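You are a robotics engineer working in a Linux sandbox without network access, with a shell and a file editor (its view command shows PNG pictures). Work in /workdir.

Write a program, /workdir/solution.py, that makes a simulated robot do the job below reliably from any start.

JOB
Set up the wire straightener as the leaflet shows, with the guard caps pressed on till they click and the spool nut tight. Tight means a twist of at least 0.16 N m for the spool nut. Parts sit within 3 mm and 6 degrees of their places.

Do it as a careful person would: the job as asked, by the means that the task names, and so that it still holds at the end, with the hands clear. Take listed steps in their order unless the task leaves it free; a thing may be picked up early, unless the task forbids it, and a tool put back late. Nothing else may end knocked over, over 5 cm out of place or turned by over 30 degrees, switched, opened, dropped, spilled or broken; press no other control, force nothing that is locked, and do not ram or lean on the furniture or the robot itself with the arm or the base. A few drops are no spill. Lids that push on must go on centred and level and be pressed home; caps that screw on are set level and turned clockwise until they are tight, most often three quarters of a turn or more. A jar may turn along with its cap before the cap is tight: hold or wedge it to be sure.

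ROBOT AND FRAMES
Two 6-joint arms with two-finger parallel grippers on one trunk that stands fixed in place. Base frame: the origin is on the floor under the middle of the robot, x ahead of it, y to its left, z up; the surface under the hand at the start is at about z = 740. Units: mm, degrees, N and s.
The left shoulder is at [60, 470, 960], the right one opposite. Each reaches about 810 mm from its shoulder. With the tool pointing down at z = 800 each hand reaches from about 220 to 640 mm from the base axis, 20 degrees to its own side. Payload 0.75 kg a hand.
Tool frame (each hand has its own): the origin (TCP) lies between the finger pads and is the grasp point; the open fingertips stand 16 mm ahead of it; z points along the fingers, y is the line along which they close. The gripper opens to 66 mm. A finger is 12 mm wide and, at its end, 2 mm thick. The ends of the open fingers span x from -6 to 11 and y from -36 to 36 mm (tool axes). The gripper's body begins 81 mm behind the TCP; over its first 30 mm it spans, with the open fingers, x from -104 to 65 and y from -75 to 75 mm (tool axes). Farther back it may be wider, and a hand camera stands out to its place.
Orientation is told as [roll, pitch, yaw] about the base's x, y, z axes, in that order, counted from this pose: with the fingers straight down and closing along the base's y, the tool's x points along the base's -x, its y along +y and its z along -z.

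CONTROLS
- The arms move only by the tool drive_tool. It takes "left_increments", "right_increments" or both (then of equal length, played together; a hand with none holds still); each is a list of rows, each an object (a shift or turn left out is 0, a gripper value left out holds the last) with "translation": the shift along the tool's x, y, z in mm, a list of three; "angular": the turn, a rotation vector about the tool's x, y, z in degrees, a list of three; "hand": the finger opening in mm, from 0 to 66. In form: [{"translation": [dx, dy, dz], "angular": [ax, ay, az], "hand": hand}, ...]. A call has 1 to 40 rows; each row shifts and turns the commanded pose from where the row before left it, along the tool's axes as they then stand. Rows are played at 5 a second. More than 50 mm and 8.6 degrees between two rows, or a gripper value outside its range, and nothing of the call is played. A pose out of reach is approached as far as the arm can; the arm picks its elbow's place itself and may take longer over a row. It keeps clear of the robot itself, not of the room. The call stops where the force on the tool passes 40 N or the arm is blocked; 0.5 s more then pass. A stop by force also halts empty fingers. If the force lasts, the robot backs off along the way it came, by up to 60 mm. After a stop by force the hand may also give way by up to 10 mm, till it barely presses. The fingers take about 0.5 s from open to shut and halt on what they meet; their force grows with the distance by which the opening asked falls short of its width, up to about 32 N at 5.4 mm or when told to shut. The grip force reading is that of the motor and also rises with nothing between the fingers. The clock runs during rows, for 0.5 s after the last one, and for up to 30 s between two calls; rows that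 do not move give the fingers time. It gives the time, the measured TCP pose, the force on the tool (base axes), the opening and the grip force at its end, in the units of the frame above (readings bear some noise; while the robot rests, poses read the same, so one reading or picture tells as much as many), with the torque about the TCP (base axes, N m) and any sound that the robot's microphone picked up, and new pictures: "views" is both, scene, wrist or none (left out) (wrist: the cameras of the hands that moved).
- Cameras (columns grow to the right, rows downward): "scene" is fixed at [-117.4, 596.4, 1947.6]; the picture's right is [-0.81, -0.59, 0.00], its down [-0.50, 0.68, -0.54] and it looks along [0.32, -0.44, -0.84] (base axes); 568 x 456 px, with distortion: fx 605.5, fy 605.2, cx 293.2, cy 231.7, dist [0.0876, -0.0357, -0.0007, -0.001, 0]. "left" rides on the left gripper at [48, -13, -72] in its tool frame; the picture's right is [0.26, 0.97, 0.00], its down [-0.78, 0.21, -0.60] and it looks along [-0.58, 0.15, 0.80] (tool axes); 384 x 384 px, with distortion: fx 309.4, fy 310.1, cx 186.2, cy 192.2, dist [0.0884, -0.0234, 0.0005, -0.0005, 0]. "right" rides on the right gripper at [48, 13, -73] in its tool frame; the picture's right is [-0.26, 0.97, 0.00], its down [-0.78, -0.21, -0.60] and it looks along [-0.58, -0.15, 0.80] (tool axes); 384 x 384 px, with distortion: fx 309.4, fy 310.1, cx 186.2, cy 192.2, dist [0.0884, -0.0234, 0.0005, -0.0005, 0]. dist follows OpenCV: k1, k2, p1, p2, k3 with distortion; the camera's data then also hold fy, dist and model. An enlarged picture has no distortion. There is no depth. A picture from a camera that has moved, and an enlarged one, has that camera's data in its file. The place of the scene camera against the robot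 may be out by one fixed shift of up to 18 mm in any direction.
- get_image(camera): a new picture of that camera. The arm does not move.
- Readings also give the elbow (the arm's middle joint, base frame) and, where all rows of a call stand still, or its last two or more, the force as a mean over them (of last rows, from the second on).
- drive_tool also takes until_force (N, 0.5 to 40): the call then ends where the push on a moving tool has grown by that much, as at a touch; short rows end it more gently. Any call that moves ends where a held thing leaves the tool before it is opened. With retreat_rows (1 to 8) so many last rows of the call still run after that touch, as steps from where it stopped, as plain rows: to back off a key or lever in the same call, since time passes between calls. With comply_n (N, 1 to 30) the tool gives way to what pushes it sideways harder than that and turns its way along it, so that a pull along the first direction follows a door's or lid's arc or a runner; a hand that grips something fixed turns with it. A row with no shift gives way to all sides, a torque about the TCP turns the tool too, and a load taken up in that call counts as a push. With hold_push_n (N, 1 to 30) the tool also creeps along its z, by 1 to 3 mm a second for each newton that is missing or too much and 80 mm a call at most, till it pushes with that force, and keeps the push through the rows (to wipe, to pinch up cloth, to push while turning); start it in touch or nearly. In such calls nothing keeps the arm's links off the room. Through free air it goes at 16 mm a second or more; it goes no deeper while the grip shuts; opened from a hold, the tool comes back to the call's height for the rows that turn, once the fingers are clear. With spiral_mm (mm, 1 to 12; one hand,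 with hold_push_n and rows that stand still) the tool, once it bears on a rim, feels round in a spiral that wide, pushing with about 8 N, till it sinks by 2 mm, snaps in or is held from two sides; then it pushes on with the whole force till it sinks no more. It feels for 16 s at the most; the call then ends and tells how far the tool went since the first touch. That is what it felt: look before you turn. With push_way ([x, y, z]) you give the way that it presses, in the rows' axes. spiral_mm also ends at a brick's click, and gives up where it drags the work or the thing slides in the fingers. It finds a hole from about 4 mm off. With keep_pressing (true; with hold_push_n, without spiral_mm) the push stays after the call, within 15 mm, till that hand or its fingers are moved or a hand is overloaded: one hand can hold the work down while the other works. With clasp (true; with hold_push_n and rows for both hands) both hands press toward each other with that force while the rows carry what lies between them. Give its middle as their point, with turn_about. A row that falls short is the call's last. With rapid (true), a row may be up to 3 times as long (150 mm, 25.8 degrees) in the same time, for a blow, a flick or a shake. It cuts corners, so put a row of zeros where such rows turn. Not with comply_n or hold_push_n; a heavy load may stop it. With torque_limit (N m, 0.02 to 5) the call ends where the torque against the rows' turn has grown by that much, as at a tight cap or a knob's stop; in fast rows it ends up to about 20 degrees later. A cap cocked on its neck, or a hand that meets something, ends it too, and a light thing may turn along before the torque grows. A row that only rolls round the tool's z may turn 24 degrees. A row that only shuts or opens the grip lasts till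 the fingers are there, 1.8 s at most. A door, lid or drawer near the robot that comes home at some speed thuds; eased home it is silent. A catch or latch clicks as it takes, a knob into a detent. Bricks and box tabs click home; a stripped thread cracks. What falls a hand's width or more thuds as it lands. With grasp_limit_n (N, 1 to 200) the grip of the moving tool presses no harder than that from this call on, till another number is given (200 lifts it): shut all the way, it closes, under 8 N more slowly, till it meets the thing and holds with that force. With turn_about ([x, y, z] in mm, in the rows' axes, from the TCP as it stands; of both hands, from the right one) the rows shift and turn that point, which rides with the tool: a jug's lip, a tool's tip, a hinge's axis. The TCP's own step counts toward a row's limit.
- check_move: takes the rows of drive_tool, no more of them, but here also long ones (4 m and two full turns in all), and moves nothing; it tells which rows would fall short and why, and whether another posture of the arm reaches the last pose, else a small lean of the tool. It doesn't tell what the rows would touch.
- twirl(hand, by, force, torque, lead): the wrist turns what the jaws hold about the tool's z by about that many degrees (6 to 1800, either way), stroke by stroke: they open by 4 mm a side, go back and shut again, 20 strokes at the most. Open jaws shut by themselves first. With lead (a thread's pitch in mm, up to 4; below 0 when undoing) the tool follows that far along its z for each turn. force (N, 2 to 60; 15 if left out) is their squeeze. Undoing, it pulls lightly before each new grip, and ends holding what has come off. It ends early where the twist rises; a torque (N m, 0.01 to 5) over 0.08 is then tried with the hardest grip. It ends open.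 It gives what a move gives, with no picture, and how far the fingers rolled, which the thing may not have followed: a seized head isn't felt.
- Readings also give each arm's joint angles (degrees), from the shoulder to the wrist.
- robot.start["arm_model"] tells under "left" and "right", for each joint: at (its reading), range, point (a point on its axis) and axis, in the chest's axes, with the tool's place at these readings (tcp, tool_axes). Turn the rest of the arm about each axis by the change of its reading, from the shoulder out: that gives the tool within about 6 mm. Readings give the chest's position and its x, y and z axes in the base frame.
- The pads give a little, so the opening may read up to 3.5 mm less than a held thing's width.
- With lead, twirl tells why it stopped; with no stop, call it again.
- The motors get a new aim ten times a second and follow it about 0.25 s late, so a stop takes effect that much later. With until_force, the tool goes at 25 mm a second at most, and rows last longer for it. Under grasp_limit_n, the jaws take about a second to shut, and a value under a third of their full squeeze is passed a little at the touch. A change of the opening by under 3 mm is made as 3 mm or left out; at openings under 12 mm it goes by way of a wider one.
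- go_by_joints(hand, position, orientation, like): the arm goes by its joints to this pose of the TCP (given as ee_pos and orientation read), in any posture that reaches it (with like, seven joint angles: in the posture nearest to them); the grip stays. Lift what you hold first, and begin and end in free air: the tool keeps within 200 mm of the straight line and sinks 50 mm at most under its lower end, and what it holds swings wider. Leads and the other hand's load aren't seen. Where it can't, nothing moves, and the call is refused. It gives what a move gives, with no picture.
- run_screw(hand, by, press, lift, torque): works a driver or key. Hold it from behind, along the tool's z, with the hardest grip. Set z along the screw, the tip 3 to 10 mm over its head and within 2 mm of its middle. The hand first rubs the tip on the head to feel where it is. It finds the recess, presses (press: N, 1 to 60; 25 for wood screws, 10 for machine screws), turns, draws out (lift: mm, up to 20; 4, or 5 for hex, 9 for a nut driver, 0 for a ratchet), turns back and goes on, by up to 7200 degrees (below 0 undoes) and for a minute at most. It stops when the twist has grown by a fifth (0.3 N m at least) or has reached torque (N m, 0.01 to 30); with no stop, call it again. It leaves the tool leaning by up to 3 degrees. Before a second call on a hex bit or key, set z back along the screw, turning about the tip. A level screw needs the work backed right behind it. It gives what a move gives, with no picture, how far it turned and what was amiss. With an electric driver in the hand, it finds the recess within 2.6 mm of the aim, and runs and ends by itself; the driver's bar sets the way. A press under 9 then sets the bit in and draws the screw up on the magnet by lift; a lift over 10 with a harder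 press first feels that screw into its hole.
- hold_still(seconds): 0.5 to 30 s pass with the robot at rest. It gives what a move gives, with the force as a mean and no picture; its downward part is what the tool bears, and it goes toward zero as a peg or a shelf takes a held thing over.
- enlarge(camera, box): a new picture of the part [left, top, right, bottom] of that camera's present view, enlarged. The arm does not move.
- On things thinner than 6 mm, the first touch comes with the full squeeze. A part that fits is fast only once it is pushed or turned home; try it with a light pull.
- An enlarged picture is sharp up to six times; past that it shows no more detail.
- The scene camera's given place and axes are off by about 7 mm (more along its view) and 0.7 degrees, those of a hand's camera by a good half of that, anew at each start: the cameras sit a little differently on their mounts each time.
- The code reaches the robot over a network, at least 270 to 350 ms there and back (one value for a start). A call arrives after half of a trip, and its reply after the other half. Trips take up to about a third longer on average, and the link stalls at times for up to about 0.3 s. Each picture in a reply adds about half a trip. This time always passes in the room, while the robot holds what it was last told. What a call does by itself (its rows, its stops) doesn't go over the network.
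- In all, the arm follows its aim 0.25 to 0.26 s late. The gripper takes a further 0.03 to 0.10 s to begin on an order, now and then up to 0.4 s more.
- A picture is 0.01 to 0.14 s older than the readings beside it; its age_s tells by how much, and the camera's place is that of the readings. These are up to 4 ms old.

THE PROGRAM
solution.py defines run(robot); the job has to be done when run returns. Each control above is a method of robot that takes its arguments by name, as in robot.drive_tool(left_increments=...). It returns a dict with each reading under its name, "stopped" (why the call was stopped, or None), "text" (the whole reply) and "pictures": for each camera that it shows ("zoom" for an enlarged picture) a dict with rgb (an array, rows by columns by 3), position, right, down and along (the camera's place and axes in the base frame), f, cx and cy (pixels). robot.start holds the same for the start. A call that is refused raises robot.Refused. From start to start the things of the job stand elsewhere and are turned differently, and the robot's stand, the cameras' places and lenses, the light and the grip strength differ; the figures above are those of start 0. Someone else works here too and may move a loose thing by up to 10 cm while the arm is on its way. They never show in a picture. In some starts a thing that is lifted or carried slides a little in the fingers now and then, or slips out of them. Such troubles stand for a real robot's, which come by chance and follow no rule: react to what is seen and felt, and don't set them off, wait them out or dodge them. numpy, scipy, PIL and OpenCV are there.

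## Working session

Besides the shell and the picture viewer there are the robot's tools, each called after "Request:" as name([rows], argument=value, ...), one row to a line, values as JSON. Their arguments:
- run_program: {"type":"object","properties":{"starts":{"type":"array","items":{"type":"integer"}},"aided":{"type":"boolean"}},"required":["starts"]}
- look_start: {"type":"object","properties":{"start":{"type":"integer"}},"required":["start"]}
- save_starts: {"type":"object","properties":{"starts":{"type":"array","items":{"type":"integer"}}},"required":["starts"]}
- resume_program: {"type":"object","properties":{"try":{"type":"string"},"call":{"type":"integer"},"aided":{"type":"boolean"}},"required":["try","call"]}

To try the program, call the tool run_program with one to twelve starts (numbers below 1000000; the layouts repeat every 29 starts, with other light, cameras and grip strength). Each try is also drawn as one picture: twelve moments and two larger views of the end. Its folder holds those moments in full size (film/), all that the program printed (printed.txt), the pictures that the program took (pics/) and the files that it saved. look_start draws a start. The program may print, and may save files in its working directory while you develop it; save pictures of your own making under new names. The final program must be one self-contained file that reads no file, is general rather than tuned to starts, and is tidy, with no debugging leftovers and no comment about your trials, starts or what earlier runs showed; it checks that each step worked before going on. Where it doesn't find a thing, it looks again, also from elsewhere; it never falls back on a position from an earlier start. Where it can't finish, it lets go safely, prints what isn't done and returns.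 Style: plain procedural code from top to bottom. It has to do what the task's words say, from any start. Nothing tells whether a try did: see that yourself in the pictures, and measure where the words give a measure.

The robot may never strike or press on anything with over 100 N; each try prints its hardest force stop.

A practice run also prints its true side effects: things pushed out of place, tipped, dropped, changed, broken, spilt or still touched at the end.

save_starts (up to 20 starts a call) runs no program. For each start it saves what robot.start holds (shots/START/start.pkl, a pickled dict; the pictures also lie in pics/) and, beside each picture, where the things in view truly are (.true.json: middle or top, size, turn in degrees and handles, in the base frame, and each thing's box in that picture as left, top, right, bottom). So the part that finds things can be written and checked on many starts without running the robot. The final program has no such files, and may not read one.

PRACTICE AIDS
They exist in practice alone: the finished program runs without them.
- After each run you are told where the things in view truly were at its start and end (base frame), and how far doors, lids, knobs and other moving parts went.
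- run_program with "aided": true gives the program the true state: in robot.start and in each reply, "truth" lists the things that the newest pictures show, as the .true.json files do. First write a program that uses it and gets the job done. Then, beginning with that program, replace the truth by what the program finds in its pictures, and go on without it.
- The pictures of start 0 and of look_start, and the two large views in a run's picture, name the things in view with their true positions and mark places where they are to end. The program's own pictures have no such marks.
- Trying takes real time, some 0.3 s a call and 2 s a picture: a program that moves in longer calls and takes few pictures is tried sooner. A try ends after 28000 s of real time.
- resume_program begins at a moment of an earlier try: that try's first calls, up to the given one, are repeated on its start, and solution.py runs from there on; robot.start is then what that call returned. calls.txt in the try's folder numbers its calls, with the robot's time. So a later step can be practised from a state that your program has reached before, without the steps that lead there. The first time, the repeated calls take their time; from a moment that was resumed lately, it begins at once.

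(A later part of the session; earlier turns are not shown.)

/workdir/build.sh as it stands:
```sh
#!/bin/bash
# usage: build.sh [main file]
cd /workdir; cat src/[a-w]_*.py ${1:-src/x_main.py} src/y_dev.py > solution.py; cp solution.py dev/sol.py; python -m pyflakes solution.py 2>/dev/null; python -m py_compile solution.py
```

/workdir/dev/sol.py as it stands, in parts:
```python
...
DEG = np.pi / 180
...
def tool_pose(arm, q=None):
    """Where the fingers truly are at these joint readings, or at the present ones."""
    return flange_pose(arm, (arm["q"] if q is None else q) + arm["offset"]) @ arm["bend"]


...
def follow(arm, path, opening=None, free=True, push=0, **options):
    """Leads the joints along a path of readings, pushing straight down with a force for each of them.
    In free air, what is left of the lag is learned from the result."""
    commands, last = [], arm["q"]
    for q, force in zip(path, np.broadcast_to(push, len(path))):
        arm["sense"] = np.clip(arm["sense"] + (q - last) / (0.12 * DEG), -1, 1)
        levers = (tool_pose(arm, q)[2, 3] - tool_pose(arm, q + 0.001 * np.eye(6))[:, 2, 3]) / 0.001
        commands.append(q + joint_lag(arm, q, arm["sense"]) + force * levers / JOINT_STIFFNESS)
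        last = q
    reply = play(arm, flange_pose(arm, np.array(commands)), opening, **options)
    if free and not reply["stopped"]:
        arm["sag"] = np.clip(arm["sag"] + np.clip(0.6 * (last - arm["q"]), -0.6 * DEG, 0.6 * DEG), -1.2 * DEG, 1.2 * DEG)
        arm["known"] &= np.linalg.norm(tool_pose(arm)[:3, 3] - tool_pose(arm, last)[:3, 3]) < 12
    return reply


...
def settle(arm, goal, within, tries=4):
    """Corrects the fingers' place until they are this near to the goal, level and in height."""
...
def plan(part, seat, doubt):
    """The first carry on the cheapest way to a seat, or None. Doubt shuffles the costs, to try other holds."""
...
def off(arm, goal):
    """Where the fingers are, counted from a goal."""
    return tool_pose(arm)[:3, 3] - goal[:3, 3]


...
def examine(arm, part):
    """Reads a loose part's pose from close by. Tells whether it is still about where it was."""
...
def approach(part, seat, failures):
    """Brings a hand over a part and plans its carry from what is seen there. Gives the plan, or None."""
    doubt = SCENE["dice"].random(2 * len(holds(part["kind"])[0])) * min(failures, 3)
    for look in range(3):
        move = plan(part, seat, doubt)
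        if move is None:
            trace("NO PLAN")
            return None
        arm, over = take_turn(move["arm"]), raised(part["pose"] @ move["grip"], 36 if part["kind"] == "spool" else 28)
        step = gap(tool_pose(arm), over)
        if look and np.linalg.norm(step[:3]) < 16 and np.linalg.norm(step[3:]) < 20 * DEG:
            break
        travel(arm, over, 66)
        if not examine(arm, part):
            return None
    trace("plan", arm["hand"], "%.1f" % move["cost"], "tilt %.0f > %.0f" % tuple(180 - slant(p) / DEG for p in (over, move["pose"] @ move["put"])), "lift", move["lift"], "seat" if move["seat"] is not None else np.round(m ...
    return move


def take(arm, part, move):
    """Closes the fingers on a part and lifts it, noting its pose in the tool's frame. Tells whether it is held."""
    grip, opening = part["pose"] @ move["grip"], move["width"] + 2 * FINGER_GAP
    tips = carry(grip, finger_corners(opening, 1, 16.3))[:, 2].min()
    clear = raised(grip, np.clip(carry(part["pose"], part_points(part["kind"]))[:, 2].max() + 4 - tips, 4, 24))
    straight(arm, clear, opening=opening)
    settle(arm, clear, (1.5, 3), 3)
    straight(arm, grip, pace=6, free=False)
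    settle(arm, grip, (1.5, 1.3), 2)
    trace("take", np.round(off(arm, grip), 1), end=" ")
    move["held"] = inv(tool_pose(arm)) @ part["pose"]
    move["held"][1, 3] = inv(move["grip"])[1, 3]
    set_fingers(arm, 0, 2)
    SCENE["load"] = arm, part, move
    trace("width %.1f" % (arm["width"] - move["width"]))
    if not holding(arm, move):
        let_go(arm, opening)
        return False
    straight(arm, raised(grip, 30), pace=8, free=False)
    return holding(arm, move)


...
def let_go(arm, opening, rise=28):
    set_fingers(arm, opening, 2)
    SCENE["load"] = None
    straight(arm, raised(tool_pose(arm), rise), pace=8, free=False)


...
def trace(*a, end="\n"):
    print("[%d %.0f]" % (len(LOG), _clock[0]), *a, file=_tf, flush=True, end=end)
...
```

```bash
cd /workdir; cat > tmp/e1.py <<'EOF'
import sys; sys.path.insert(0,'/workdir/tmp'); from ed import *
sub('d_arm','''        arm["known"] &= np.linalg.norm(tool_pose(arm)[:3, 3] - tool_pose(arm, last)[:3, 3]) < 12
''','''        arm["known"] &= np.linalg.norm(tool_pose(arm)[:3, 3] - tool_pose(arm, last)[:3, 3]) < 12 and np.abs(arm["sag"]).max() < 1.1 * DEG
''')
sub('h_act','''    for look in range(3):
        move = plan(part, seat, doubt)''','''    for look in range(4):
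        move = plan(part, seat, doubt)''')
sub('h_act','''        if not examine(arm, part):
            return None
    trace("plan"''','''        if look < 3 and not examine(arm, part):
            return None
    trace("plan"''')
sub('h_act','''    settle(arm, clear, (1.5, 3), 3)
''','''    settle(arm, clear, (1.5, 3), 3)
    if np.linalg.norm(off(arm, clear)) > 7:
        let_go(arm, opening)
        return False
''')
EOF
./py tmp/e1.py; ./build.sh; seg(){ awk -v k="$2" '/=====/{on=index($0,"===== " k)} on' runs/$1/trace.txt | cut -c1-$3 | head -$4; echo; }; seg 023_start171 spool 110 40; seg 023_start152 ring 110 40;  seg 023_start170 ring 110 40
```

```text
[346 703] ===== spool [-125.    0.   27.]
[348 712] examine 102 spool 1.06 [-0.3 -0.3  1.1] 2 gap -2.7
[348 712] plan left 8.5 tilt 29 > 30 lift 0 seat
[351 720] take [-1.5 -0.2  0.6] [352 722] width -2.5
[355 730] held 103 0.57 [1.  0.1 0. ] [0.4 0.6 0.2]
[356 730] base 104 0.92 85 [ 1.1  0.6  0.2 -0.1  0.1 -0.2]
[360 737] ready [0.5 0.2 0.5]
[361 738] feel 0 [ 0.1  0.3 -2. ] [ 0.7 -1.3  3.2]
[362 740] feel 0 [-0.8 -0.1 -4.4] [ 2.1 -4.6  3.1]
[363 741] down [ 0.  -1.2 36.9] [-0.2  0.5  2.6]
[364 743] down [ 0.4 -1.6 17.9] [ 0.  -1.2  2.9]
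[365 744] down [ 0.4 -1.7  3.5] [ 0.  -0.8  3.8]
[366 746] down [-0.  -1.4  2.5] [ 0.3 -1.   2.7]
[367 749] feel 0.8 [ -0.  -1. -46.] [ 2.9 -5.8 -1.4]
[368 750] down [ 0.1 -1.1  3. ] [-3.9  5.6  3.3]
[369 753] feel 1.5 [ -0.1  -1.  -45.8] [ 13.9 -27.2  -6.3]
[370 754] down [ 0.1 -1.1  2.7] [ 0.  -1.4  2.5]
[371 756] STOPPED drive_tool stopped in row 5 (left hand): the force on the tool passed its limit at 40 N (the
[371 756] feel 2.2 [ -0.3  -0.8 -46.6] [-0.1 -0.1 -0.3]
[376 762] held 105 0.59 [ 0.4 -0.1  0. ] [ 0.4 -0.5  0.2]
[377 762] base 106 0.91 86 [-0.6 -0.2 -0.3  0.  -0.1 -0.1]
[378 765] ready [ 0.6 -0.3  0.6]
[379 767] feel 0 [ 0.1  0.3 -2.8] [ 0.1 -0.4  3.7]
[380 768] feel 0 [-0.6  0.3 -7.9] [-6.2  9.7  2.1]
[381 770] down [ 0.1 -0.5 30.1] [-3.   5.   2.7]
[382 772] down [ 0.  -0.7  1.5] [-1.3  0.4  3.3]
[383 773] down [ 0.  -0.6  1.2] [0.1 1.6 3.1]
[387 777] base 107 0.83 125 [-0.1 -0.1 -0.4  0.1 -0.   0.1]
[389 779] placed 108 0.71 [-0.3  0.4 -0.3  0.3 -0.1 -0. ]

[333 610] ===== ring [-125.    0.    5.]
[337 621] examine 100 ring 1.13 [-4.7 -0.9 -0.4] 24 gap -4.3
[337 621] plan left 10.2 tilt 13 > 36 lift 10 seat
[341 629] take [-0.   0.   1.2] [342 631] width -1.1
[345 636] held 101 0.94 [-1.9  0.2 -1.3] [-0.3 -0.9  0.3]
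[346 636] base 102 0.86 108 [-0.8  0.5  0.2  0.1 -0.  -0.2]
[348 640] ready [-0.1  0.5 -1.2]
[349 642] feel 0 [-0.8  0.9 -3.9] [-1.9  1.   4.6]
[350 643] down [ 1.  -0.  37.5] [-1.   0.3  4. ]
[351 644] down [ 2.7 -2.8 31.4] [-9.7  7.9 18.9]
[352 647] down [ 2.4 -4.7  6.7] [-2.7  0.9  6.1]
[353 648] down [ 2.6 -4.8  5.5] [ 0.3 -1.8  4.1]
[354 650] feel 0 [ -0.7  -3.9 -42.6] [ 17.  -14.5 -13.5]
[355 651] down [ 0.1 -4.1  3.8] [-7.2  2.8  5.7]
[356 654] feel 0.8 [ -1.1  -3.8 -44.6] [ 3.  -5.4 -1.7]
[357 655] down [-0.5 -4.2  2.9] [-7.   4.6  6.1]
[358 658] feel 1.5 [ -1.6  -3.7 -45.7] [ 0.6 -5.7  1.8]
[359 660] down [-1.3 -3.8  2.1] [-7.4  3.8  5.9]
[360 663] feel 2.2 [ -1.7  -3.6 -47.4] [-3.2 -2.3  2. ]
[361 664] down [-1.3 -3.9  1.3] [-0.1 -0.8  5.5]
[363 669] put aside inf
[368 679] base 103 0.88 377 [-0.4 -2.6 -0.  -0.1  0.1  2. ]
[370 685] examine 104 ring 1.12 [  5.5   0.7 -24.7] 20 gap -2.2
[372 690] examine 105 ring 1.12 [ 0.  -0.2  0.2] 20 gap -2.0
[372 690] plan left 9.3 tilt 11 > 30 lift 10 seat
[374 696] take [0.3 0.1 0.3] [375 698] width -1.7
[378 703] held 106 0.94 [0.1 0.2 0.6] [ 0.  -0.6 -0. ]
[379 703] base 107 0.83 62 [-0.7 -1.6  0.   0.5  0.  -0.2]
[380 705] ready [-0.1 -0.6  0.8]
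[381 707] feel 0 [-1.6  1.2 -4.2] [ 2.1 -1.3  4.4]
[382 708] down [-1.7 -0.1 35. ] [-0.8  0.2  4.7]
[383 710] down [-0.8  0.2 10.4] [-0.4  0.4  5.4]
[384 711] down [-0.   0.4 -0.9] [-0.6  1.   3.2]
[388 717] base 108 0.71 60 [-0.4 -2.  -0.   0.2 -0.2 -0.3]
[390 718] placed 109 0.64 [-0.4  0.7 -0.2  0.   0.3  0. ]

[352 711] ===== ring [-125.    0.    5.]
[354 717] examine 101 ring 1.14 [-2.4  1.2  2.5] 18 gap 0.7
[354 717] plan left 7.5 tilt 6 > 25 lift 20 seat
[359 724] take [ 0.3 -0.1 -0.3] [360 726] width -1.1
[363 734] held 102 0.94 [-0.6  0.4  0.5] [ 1.6  0.4 -0.7]
[364 734] base 103 0.96 46 [-1.4  1.6 -1.4 -0.3 -0.2 -0.4]
[367 739] ready [ 0.1 -0.9  1.4]
[368 740] feel 0 [-1.5  2.8 -4.3] [-2.6  0.7  3.7]
[369 741] down [-0.2  1.9 27.6] [-5.7  3.7  4.4]
[370 743] down [ 1.9  0.6 23.5] [-8.6  5.3 18.3]
[371 745] down [ 3.3 -0.9  7.1] [-8.   5.8  6.7]
[372 746] down [ 3.6 -1.2  6. ] [-10.6   7.7   6.1]
[373 748] feel 0 [  1.4   2.1 -32.1] [ 21.8 -14.3  -7.3]
[374 749] down [2.3 1.8 6.2] [-15.7  12.6   6.2]
[375 752] feel 0.8 [  1.4   2.3 -32.4] [-8.9  5.8  1.8]
[376 754] down [2.1 1.8 5.8] [-9.4  6.7  7.3]
[377 757] feel 1.5 [  1.2   3.4 -32.6] [ 3.9 -1.9  3.4]
[378 758] down [1.8 2.6 5.8] [-9.2  7.  11.3]
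[379 762] feel 2.2 [  1.1   3.2 -33.2] [ 4.8 -3.5  2.9]
[380 763] down [1.6 2.9 5.4] [-7.5  6.1 10.8]
[381 766] feel 1.2 [  1.2   3.1 -33.6] [-11.1   8.5   2.7]
[382 767] down [1.5 2.8 5.1] [-5.5  4.   9.1]
[383 771] feel 3 [  1.4   2.7 -34.2] [ 6.5 -4.9  3.1]
[384 772] down [1.8 2.4 4.2] [-6.4  3.2 10.7]
[386 776] put aside inf
[391 793] base 104 0.86 333 [ 2.6 -4.2 -1.4  0.2 -0.1  1. ]
[393 800] examine 105 ring 1.11 [  4.3  -5.4 -19.4] 23 gap 0.9
[395 804] examine 106 ring 1.14 [-0.2  0.   0.1] 23 gap 0.9
[395 804] plan left 8.2 tilt 14 > 24 lift 20 seat
[398 810] take [ 0.4  0.2 -0.4] [399 812] width -1.9
[403 820] held 107 0.92 [-0.1  0.4  0.5] [-0.7 -0.3  0.3]
[404 820] base 108 0.98 45 [-1.6 -0.8  1.  -0.3  0.  -0.1]
[405 823] ready [-0.1 -0.1 -0.9]
[406 824] feel 0 [-1.1  0.2 -5.4] [-12.2   7.6   1.5]
[407 825] down [ 1.4 -0.6 25.6] [0.1 0.  4.9]
[408 827] down [ 1.7 -1.3  6.2] [-5.   3.1  7.3]
[409 828] down [ 1.4 -1.3  2.4] [-3.4  1.9  6.8]
[410 830] feel 0 [  1.2  -1.  -37.6] [  5.6  -5.2 -10.4]
[414 834] base 109 0.87 62 [0.8 0.7 0.2 0.2 0.  0.1]
[416 836] placed 110 0.68 [-0.2 -0.1  0.2  0.3  0.2  0. ]
```

```bash
cd /workdir; ls; ls src; wc -c src/*; cat build.sh; cat src/h_act.py
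```

```text
__pycache__
build.sh
dev
pics
py
runs
shots
solution.py
src
start0
tmp
tools_m.py
a_geom.py
b_vision.py
c_models.py
d_arm.py
e_calib.py
f_survey.py
g_plan.py
h_act.py
i_base.py
x_main.py
y_dev.py
 2642 src/a_geom.py
11114 src/b_vision.py
 6337 src/c_models.py
10221 src/d_arm.py
 8919 src/e_calib.py
16713 src/f_survey.py
 7294 src/g_plan.py
20347 src/h_act.py
 7409 src/i_base.py
 1992 src/x_main.py
 2214 src/y_dev.py
95202 total
#!/bin/bash
# usage: build.sh [main file]
cd /workdir; cat src/[a-w]_*.py ${1:-src/x_main.py} src/y_dev.py > solution.py; cp solution.py dev/sol.py; python -m pyflakes solution.py 2>/dev/null; python -m py_compile solution.py


# ---------------------------------------------------------------- taking, carrying and placing

PITCH = 1.25
TIGHT = 0.18


def raised(pose, height):
    return shift(0, 0, height) @ pose


def off(arm, goal):
    """Where the fingers are, counted from a goal."""
    return tool_pose(arm)[:3, 3] - goal[:3, 3]


def close_up(arm, part):
    return snap(arm, middle(part), SIZES[part["kind"]][0] * 1.2 + 14)


def examine(arm, part):
    """Reads a loose part's pose from close by. Tells whether it is still about where it was."""
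    kind, pic = part["kind"], close_up(arm, part)
    found = read_part(kind, pic, [part["pose"]] + (guesses(kind, {"place": middle(part)}) if kind in LATHES else []))
    trace("examine", pic["id"], kind, "%.2f" % found["worth"], np.round(middle(found) - middle(part), 1), round(slant(found["pose"]) / DEG), "gap %.1f" % floor_gap(kind, found["pose"]))
    if found["worth"] > LIKELY - 0.12:
        part.update(found)
    return found["worth"] > LIKELY - 0.12


def draw_guard_near(guard):
    """Slides a guard that lies at the edge of reach toward the robot, with both fingertips behind its far edge."""
    arm, on_rails = ARMS["right"], floor_gap("guard", guard["pose"]) > 5
    pull = min(40, carry(inv(SCENE["boards"][1]), middle(guard))[0] - 52) if on_rails else 40
    if pull < 10 or np.linalg.norm((middle(guard) - arm["shoulder"])[:2]) < 590:
        return
    travel(take_turn(arm), within_reach(arm, aim(arm, middle(guard), 0, 45 * DEG, 180)), 66)
    if not examine(arm, guard):
        return
    across = unit(guard["pose"][:3, 1] * np.sign(guard["pose"][0, 1]) * (1, 1, 0))
    hook = shift(*middle(guard) + 47 * across - (3 + 3 * on_rails) * UP) @ hand_pose(heading(across), 36 * DEG) @ shift(-7.7, 0, -16.3)
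    if reachable(arm, hook) and travel(arm, raised(hook, 25), 36):
        straight(arm, hook, pace=6, free=False)
        settle(arm, hook, (3, 2.5), 2)
        trace("hook", np.round(off(arm, hook), 1), arm["force"], "q2", round(arm["q"][2] / DEG))
        hook = shift(*-(pull + 9) * across) @ hook
        straight(arm, hook, pace=4, free=False)
        trace("pulled", pull, np.round(off(arm, hook), 1), arm["force"])
        guard["pose"] = shift(*-(pull - off(arm, hook) @ across) * across) @ guard["pose"]
        straight(arm, raised(tool_pose(arm), 30), pace=8, free=False)


def approach(part, seat, failures):
    """Brings a hand over a part and plans its carry from what is seen there. Gives the plan, or None."""
    doubt = SCENE["dice"].random(2 * len(holds(part["kind"])[0])) * min(failures, 3)
    for look in range(4):
        move = plan(part, seat, doubt)
        if move is None:
            trace("NO PLAN")
            return None
        arm, over = take_turn(move["arm"]), raised(part["pose"] @ move["grip"], 36 if part["kind"] == "spool" else 28)
        step = gap(tool_pose(arm), over)
        if look and np.linalg.norm(step[:3]) < 16 and np.linalg.norm(step[3:]) < 20 * DEG:
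            break
        travel(arm, over, 66)
        if look < 3 and not examine(arm, part):
            return None
    trace("plan", arm["hand"], "%.1f" % move["cost"], "tilt %.0f > %.0f" % tuple(180 - slant(p) / DEG for p in (over, move["pose"] @ move["put"])), "lift", move["lift"], "seat" if move["seat"] is not None else np.round(move["pose"][:3, 3]))
    return move


def take(arm, part, move):
    """Closes the fingers on a part and lifts it, noting its pose in the tool's frame. Tells whether it is held."""
    grip, opening = part["pose"] @ move["grip"], move["width"] + 2 * FINGER_GAP
    tips = carry(grip, finger_corners(opening, 1, 16.3))[:, 2].min()
    clear = raised(grip, np.clip(carry(part["pose"], part_points(part["kind"]))[:, 2].max() + 4 - tips, 4, 24))
    straight(arm, clear, opening=opening)
    settle(arm, clear, (1.5, 3), 3)
    if np.linalg.norm(off(arm, clear)) > 7:
        let_go(arm, opening)
        return False
    straight(arm, grip, pace=6, free=False)
    settle(arm, grip, (1.5, 1.3), 2)
    trace("take", np.round(off(arm, grip), 1), end=" ")
    move["held"] = inv(tool_pose(arm)) @ part["pose"]
    move["held"][1, 3] = inv(move["grip"])[1, 3]
    set_fingers(arm, 0, 2)
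    SCENE["load"] = arm, part, move
    trace("width %.1f" % (arm["width"] - move["width"]))
    if not holding(arm, move):
        let_go(arm, opening)
        return False
    straight(arm, raised(grip, 30), pace=8, free=False)
    return holding(arm, move)


def holding(arm, move):
    return -3.8 < arm["width"] - move["width"] < 1.5


def let_go(arm, opening, rise=28):
    set_fingers(arm, opening, 2)
    SCENE["load"] = None
    straight(arm, raised(tool_pose(arm), rise), pace=8, free=False)


def see_held(arm, part, move):
    """Looks where the held part is in the fingers, as it may have slid. Tells whether it was seen there."""
    tool, model = tool_pose(arm), part_model(part["kind"])
    part["pose"] = tool @ move["held"]
    pic = close_up(arm, part)
    found = fit([(pic, model)], part["pose"], [1, 1, 1, 0.03, 0.03, 0.03], pic["f"] / 80)
    for twist in (0, -10, 10, -25, 25) if found["score"] < 0.68 else ():
        start = seek(pic, model, tool @ shift(PAD, 0, 10) @ spin(1, twist * DEG) @ shift(-PAD, 0, -10) @ move["held"], pic["f"] / 12)
        other = fit([(pic, model)], start, [3, 3, 3, 0.1, 0.1, 0.1], 12)
        turned = np.linalg.norm(gap(part["pose"], other["pose"])[3:])
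        found = other if other["score"] > found["score"] + 0.03 + turned / 4 else found
    trace("held", pic["id"], "%.2f" % found["score"], np.round((inv(tool) @ found["pose"] - move["held"])[:3, 3], 1), np.round(move["held"][:3, :3] @ gap(part["pose"], found["pose"])[3:] / DEG, 1))
    if found["score"] > 0.5:
        part["pose"], move["held"] = found["pose"], inv(tool) @ found["pose"]
    return found["score"] > 0.5


def move_base(pose):
    """Notes a new pose of the base, and of all that is on it."""
    SCENE["base"] = pose
    for part in SCENE["parts"]:
        if part["seat"] is not None:
            part["pose"] = pose @ part["seat"]


def check_base(arm, carried=None):
    """Fits the base anew from where the hand is. Tells whether nothing in the picture speaks against its noted pose."""
    pic, base, spread = snap(arm), SCENE["base"], [2, 2, 1, 0.005, 0.005, 0.015]
    if carried:
        cover(pic, carry(carried["pose"], part_points(carried["kind"])), 3)
    found = fit([(pic, base_edges)], base, spread, 8, levelled(base))
    if found["score"] < 0.7:
        other = fit([(pic, base_edges)], seek(pic, base_edges, base, 24), spread, 4, levelled(base))
        found = other if other["score"] > found["score"] + 0.1 else found
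    if found["score"] < 0.62:
        other = see_base(pic)
        found = other if other["score"] > 0.66 and other["count"] > 80 else found
    trace("base", pic["id"], "%.2f %.0f" % (found["score"], found["count"]), np.round(gap(SCENE["base"], found["pose"]) / np.r_[1, 1, 1, DEG, DEG, DEG], 1))
    clear = found["score"] > 0.58 and found["count"] > 45 or found["score"] > 0.74 and found["count"] > 12
    if clear and abs(found["pose"][2, 3] - PLATE) < 4.5:
        move_base(found["pose"])
    return found["score"] > 0.5 or found["count"] <= 40 * found["score"]


def locate_base(arm):
    """Makes sure where the base is, with an empty hand and from higher up."""
    look_at(arm, SCENE["base"][:3, 3], 30, 320)
    found = None if check_base(arm) else find_base(arm)
    if found:
        move_base(levelled(found["pose"]))


def feel_in(arm, goal, entry, lift, patience):
    """Lowers a held part over its peg or into its slot, circling where it sticks. Tells whether it got down.
    It gives up after as many rounds as its patience, unless the part has begun to go in."""
    ready = raised(goal, entry + 3)
    straight(arm, ready, pace=6)
    settle(arm, ready, (0.9, 1.5), 3)
    trace("ready", np.round(off(arm, ready), 1))
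    lead = np.zeros(3)
    for rounds, radius in enumerate((0, 0, 0.8, 1.5, 2.2, 1.2, 3), 1):
        angles = np.linspace(0, 2 * np.pi, 12 if radius else 3)
        lead[2] = min(off(arm, goal)[2], entry) - 0.5
        poses = frame(pos=lead + radius * np.c_[np.cos(angles), np.sin(angles), 0 * angles]) @ goal
        reply = follow(arm, tool_angles(arm, poses), free=False, push=np.minimum(np.arange(len(poses)) * 1.5, 3))
        trace("feel", radius, np.round(off(arm, raised(goal, entry)), 1), arm["force"])
        height, before = off(arm, goal)[2], entry + 1
        while lift + 1.5 < height < before - 4 and not reply["stopped"]:
            reply = straight(arm, raised(goal, max(lift, height - 8 - 2 * max(0, entry - 6 - height))), pace=5, free=False)
            height, before = off(arm, goal)[2], height
            trace("down", np.round(off(arm, raised(goal, lift)), 1), arm["force"])
        if height < lift + 2 or reply["stopped"] or rounds >= patience and height > entry - 1.2:
            break
        lead[:2] = np.clip(lead[:2] - 0.7 * (off(arm, goal)[:2] - (radius, 0)) / (1 + radius / 2), -3.5, 3.5)
    return off(arm, goal)[2] < lift + 2 and np.linalg.norm(off(arm, goal)[:2]) < 4


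def work_down(arm, goal, entry, lift):
    """Feels for the way in at the goal, then at spots round it. Tells whether the held part got down."""
    for k, spot in enumerate(((0, 0), (0, 1.8), (0, -1.8), (1.6, 0), (-1.6, 0), (1.4, 2.6), (-1.4, 2.6), (-1.4, -2.6), (1.4, -2.6))):
        if feel_in(arm, shift(*SCENE["base"][:3, :2] @ spot) @ goal, entry, lift, 3 if k else 4):
            return True
        if off(arm, goal)[2] < entry - 4 or arm["width"] < 3:
            break
        straight(arm, raised(tool_pose(arm), entry + 3 - off(arm, goal)[2]), pace=6, free=False)
    return False


def press_home(arm):
    """Pushes a held cap down on its post, harder and harder, until it is heard to snap on. Tells whether it was."""
    SCENE["sounds"], last, start = [], False, tool_pose(arm)
    for push in (8, 12, 16, 20, 25):
        goal = raised(start, off(arm, start)[2] - 2.5)
        reply = follow(arm, tool_angles(arm, np.array([goal] * 3)), free=False, push=push - np.array([4, 1, 1]))
        miss = off(arm, start)
        trace("press", push, np.round(miss, 1), arm["force"], reply.get("heard"))
        if last or reply["stopped"] or np.linalg.norm(miss[:2]) > 4.5 or miss[2] < -10:
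            break
        last = snapped()
    follow(arm, [arm["q"]], free=False, push=4)
    return snapped()


def snapped():
    """Whether the last sound was that of a cap going on, not coming off."""
    return SCENE["sounds"][-1:] in (["snap"], ["click"])


def put_on(arm, part, move, sure):
    """Carries a held part to its seat and lets it go there. Tells whether it went on.
    Unless the base's place is sure, the part is not lowered where the picture speaks against that place."""
    kind, seat = part["kind"], move["seat"]
    entry, turned = ENTRY[kind][0], seat @ move["put"] @ inv(move["grip"])
    tries = 0
    for _ in range(5):
        goal = SCENE["base"] @ turned @ inv(move["held"])
        if tries == 2 or not workable(arm, part, raised(goal, move["lift"])):
            return False
        if not travel(arm, raised(goal, entry + 15)) or not holding(arm, move) or not see_held(arm, part, move):
            return False
        if not check_base(arm, part) and not sure:
            return False
        goal = SCENE["base"] @ turned @ inv(move["held"])
        if np.linalg.norm(off(arm, raised(goal, entry + 15))) > 10 or not workable(arm, part, raised(goal, move["lift"])):
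            continue
        if work_down(arm, goal, entry, move["lift"]) and (kind != "cap" or press_home(arm)):
            let_go(arm, move["width"] + 2 * FINGER_GAP)
            part.update(seat=seat, pose=SCENE["base"] @ seat)
            return True
        straight(arm, raised(tool_pose(arm), entry + 15 - off(arm, goal)[2]), pace=6, free=False)
        tries += 1
    return False


def workable(arm, part, pose):
    """Whether the hand can go to a pose that differs a little from the planned one."""
    q = tool_angles(arm, pose)
    fine = (q > JOINT_LOW - 5 * DEG).all() and (q < JOINT_HIGH + 2 * DEG).all() and headroom(pose[None], arm["width"], obstacles(part))[0] > -2.5
    if not fine: trace("UNWORKABLE", np.round(q / DEG), headroom(pose[None], arm["width"], obstacles(part)))
    return fine


def set_down(arm, part, move, poses):
    """Carries a held part to the first of these poses on the table that the hand gets to, and lets it go there."""
    for pose in poses:
        goal = pose @ inv(move["held"])
        if travel(arm, raised(goal, 20)) or not holding(arm, move):
            break
        avoid(pose[:3, 3])
    if holding(arm, move):
        see_held(arm, part, move)
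        above = floor_gap(part["kind"], goal @ move["held"])
        goal = raised(goal, -above * (above < 8))
        straight(arm, raised(goal, 5), pace=6)
        straight(arm, raised(goal, -1.5), pace=3, free=False)
        trace("set down", np.round(off(arm, goal), 1))
    part["pose"] = tool_pose(arm) @ move["held"]
    let_go(arm, move["width"] + 2 * FINGER_GAP)


def put_aside(arm, part, move):
    """Sets a held part down on the handiest free spot, the way up that it would have on its seat."""
    kind = part["kind"]
    options = [inv(move["held"])[None], np.array([move["width"]]), np.zeros(1)]
    poses = [resting(kind, flat_pose(0, 0, 0, heading(move["pose"][:, 0]) + yaw * DEG), spot) for spot in free_spots(part) for yaw in (0, -45, 45)]
    costs, turns = np.hstack([grip_costs(arm, part, pose, 30, options) for pose in poses])
    best = np.argmin(costs)
    trace("put aside", costs[best])
    set_down(arm, part, move, [poses[best] @ symmetries(kind)[int(turns[best])]] * int(np.isfinite(costs[best])) + [move["from"]])


def height_on_seat(arm, part, heights):
    """Looks how far above its seat a part is, starting from these heights; None where it is not on its peg."""
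    set_fingers(arm, 66)
    seated = SCENE["base"] @ part["seat"]
    pic, model = snap(arm, carry(seated, UP * (np.mean(heights) + 16 * (part["kind"] == "guide"))), SIZES[part["kind"]][0] * 1.2 + 14), part_model(part["kind"])
    fits = [fit([(pic, model)], raised(seated, height), [0.7, 0.7, 3, 0.03, 0.03, 0.02], pic["f"] / 50) for height in heights]
    found = max(fits, key=lambda one: one["score"])
    step = gap(seated, found["pose"])
    trace("placed", pic["id"], "%.2f" % found["score"], np.round(step / np.r_[1, 1, 1, DEG, DEG, DEG], 1))
    part["pose"] = found["pose"] if found["score"] > 0.5 else part["pose"]
    return step[2] if found["score"] > 0.5 and np.linalg.norm(step[:2]) < 4 else None


def in_place(arm, part):
    """Checks that a part that was let go has come to sit on its seat, from elsewhere too. The nut need only be on its thread."""
    if part["kind"] == "cap":
        return snapped()
    set_fingers(arm, 66)
    for again in (False, True):
        if again:
            look_at(arm, carry(SCENE["base"], part["seat"][:3, 3]), 45, 190)
        check_base(arm)
        height = height_on_seat(arm, part, (5, 10) if part["kind"] == "nut" else (0, 5, 10))
        if height is not None and height < (13 if part["kind"] == "nut" else 2.8):
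            return True
    return False


def install(kind, seat):
    """Brings a part of this kind onto a seat, by way of the table if need be. Gives the part, or None."""
    last = SCENE["boards"][kind in ("guard", "brass roller", "nylon roller")][:3, 3]
    part, failures = None, 0
    for _ in range(12):
        if not any(part is known for known in SCENE["parts"]):
            part = search(kind, last)
        if part is None or failures > 6:
            return None
        if kind == "guard":
            draw_guard_near(part)
        last, move = middle(part), approach(part, seat, failures)
        if move is None:
            lose(part, last)
            failures += 1
            continue
        arm, move["from"] = move["arm"], grounded(part)
        if not take(arm, part, move):
            failures += 1
        elif move["seat"] is None:
            set_down(arm, part, move, [move["pose"] @ move["put"] @ inv(move["grip"]), move["from"]])
        elif not put_on(arm, part, move, failures > 0 or kind == "guard"):
            failures += 1
            if arm["width"] > 3:
                put_aside(arm, part, move)
            else:
                last, SCENE["load"] = tool_pose(arm)[:3, 3], None
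                lose(part, last)
            locate_base(arm)
        elif not in_place(arm, part):
            failures += 1
            part["seat"] = None
        elif np.allclose(move["seat"], seat):
            return part
    return None


# ---------------------------------------------------------------- the nut

def stroke_poses(arm, nut):
    """The tool's poses, in the base's frame from the nut's middle, for the longest clockwise stroke with little tilt."""
    best, most = None, 0
    for tilt in range(0, 49, 4):
        poses = shift(0, 0, 3) @ hand_pose(outward(arm, middle(nut)) + np.arange(120, -121, -6) * DEG, tilt * DEG) @ shift(-PAD, 0, 4.5 - 16.3)
        seated = shift(*carry(SCENE["base"], nut["seat"][:3, 3])) @ poses
        good = reachable(arm, seated) & reachable(arm, raised(seated, 25)) & (headroom(seated, 39, obstacles(nut)) > 0.5)
        ends = np.flatnonzero(np.diff(np.r_[0, good, 0])).reshape(-1, 2)
        for first, last in ends:
            if (last - first - 6) / (1 + (tilt / 25) ** 2) > most:
                best, most = poses[first:last], (last - first - 6) / (1 + (tilt / 25) ** 2)
    return most, best


def nut_height(arm, nut, pose, height):
    """Looks from a pose over the nut how far it has yet to go down. Where it isn't seen, the base is located anew for a second look."""
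    for again in (False, True):
        if again:
            locate_base(arm)
        travel(arm, shift(*middle(nut)) @ raised(pose, 24), 66)
        check_base(arm)
        seen = height_on_seat(arm, nut, (height - 1.5, height + 1.5))
        if seen is not None:
            return seen
    nut["pose"] = raised(SCENE["base"] @ nut["seat"], height)
    return height


def tighten(nut):
    """Turns the nut down in strokes until it sits on the spool and has twice held out against more than enough twist."""
    choices = [stroke_poses(arm, nut) for arm in ARMS.values()]
    arm, (worth, poses) = max(zip(ARMS.values(), choices), key=lambda choice: choice[1][0])
    if worth == 0:
        return False
    take_turn(arm)
    sweep = 6 * (len(poses) - 1)
    trace("strokes", arm["hand"], sweep, "tilt", round(180 - slant(poses[0]) / DEG))
    height, stops, misses = 10, 0, 0
    for _ in range(20):
        height = nut_height(arm, nut, poses[len(poses) // 2], height)
        if stops > 1 and height < 4.5 or misses > 2:
            break
        centre = middle(nut)
        travel(arm, shift(*centre) @ raised(poses[0], 18), 39)
        for stroke in range(int(np.ceil(np.clip(height / PITCH / 2, 1.3, 2) * 360 / sweep))):
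            path = shift(*centre) @ poses
            if stroke:
                follow(arm, tool_angles(arm, path[::-1]), free=False)
            else:
                straight(arm, path[0], pace=6, free=False)
            settle(arm, path[0], (1.5, 1.5), 2)
            end = turn_nut(arm, path)
            strayed = np.linalg.norm(off(arm, path[-1])[:2]) > 4
            set_fingers(arm, 39, 2)
            stops, misses = (stops + 1) * (end == "tight"), (misses + 1) * (end == "lost")
            if end != "free" or strayed:
                break
            sunk = 0.85 * PITCH * sweep / 360 * (height > 1)
            height, centre = height - sunk, centre - sunk * UP
        straight(arm, raised(tool_pose(arm), 22), pace=8, free=False)
    return stops > 1 and height < 4.5


def turn_nut(arm, path):
    """One stroke. Tells how it ended: the nut ran "free", was "tight", or the hold on it was "lost"."""
    set_fingers(arm, 0, 2)
    if not -4 < arm["width"] - SIZES["nut"][3] < 1.5:
        trace("NUT MISSED", arm["width"])
        return "lost"
    reply = follow(arm, tool_angles(arm, path[1:]), free=False, push=1, torque_limit=TIGHT)
    trace("stroke", arm["width"], np.round(off(arm, path[-1]), 1), reply.get("heard"))
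    return "free" if not reply["stopped"] else "tight" if "torque" in reply["stopped"] else "lost"
```

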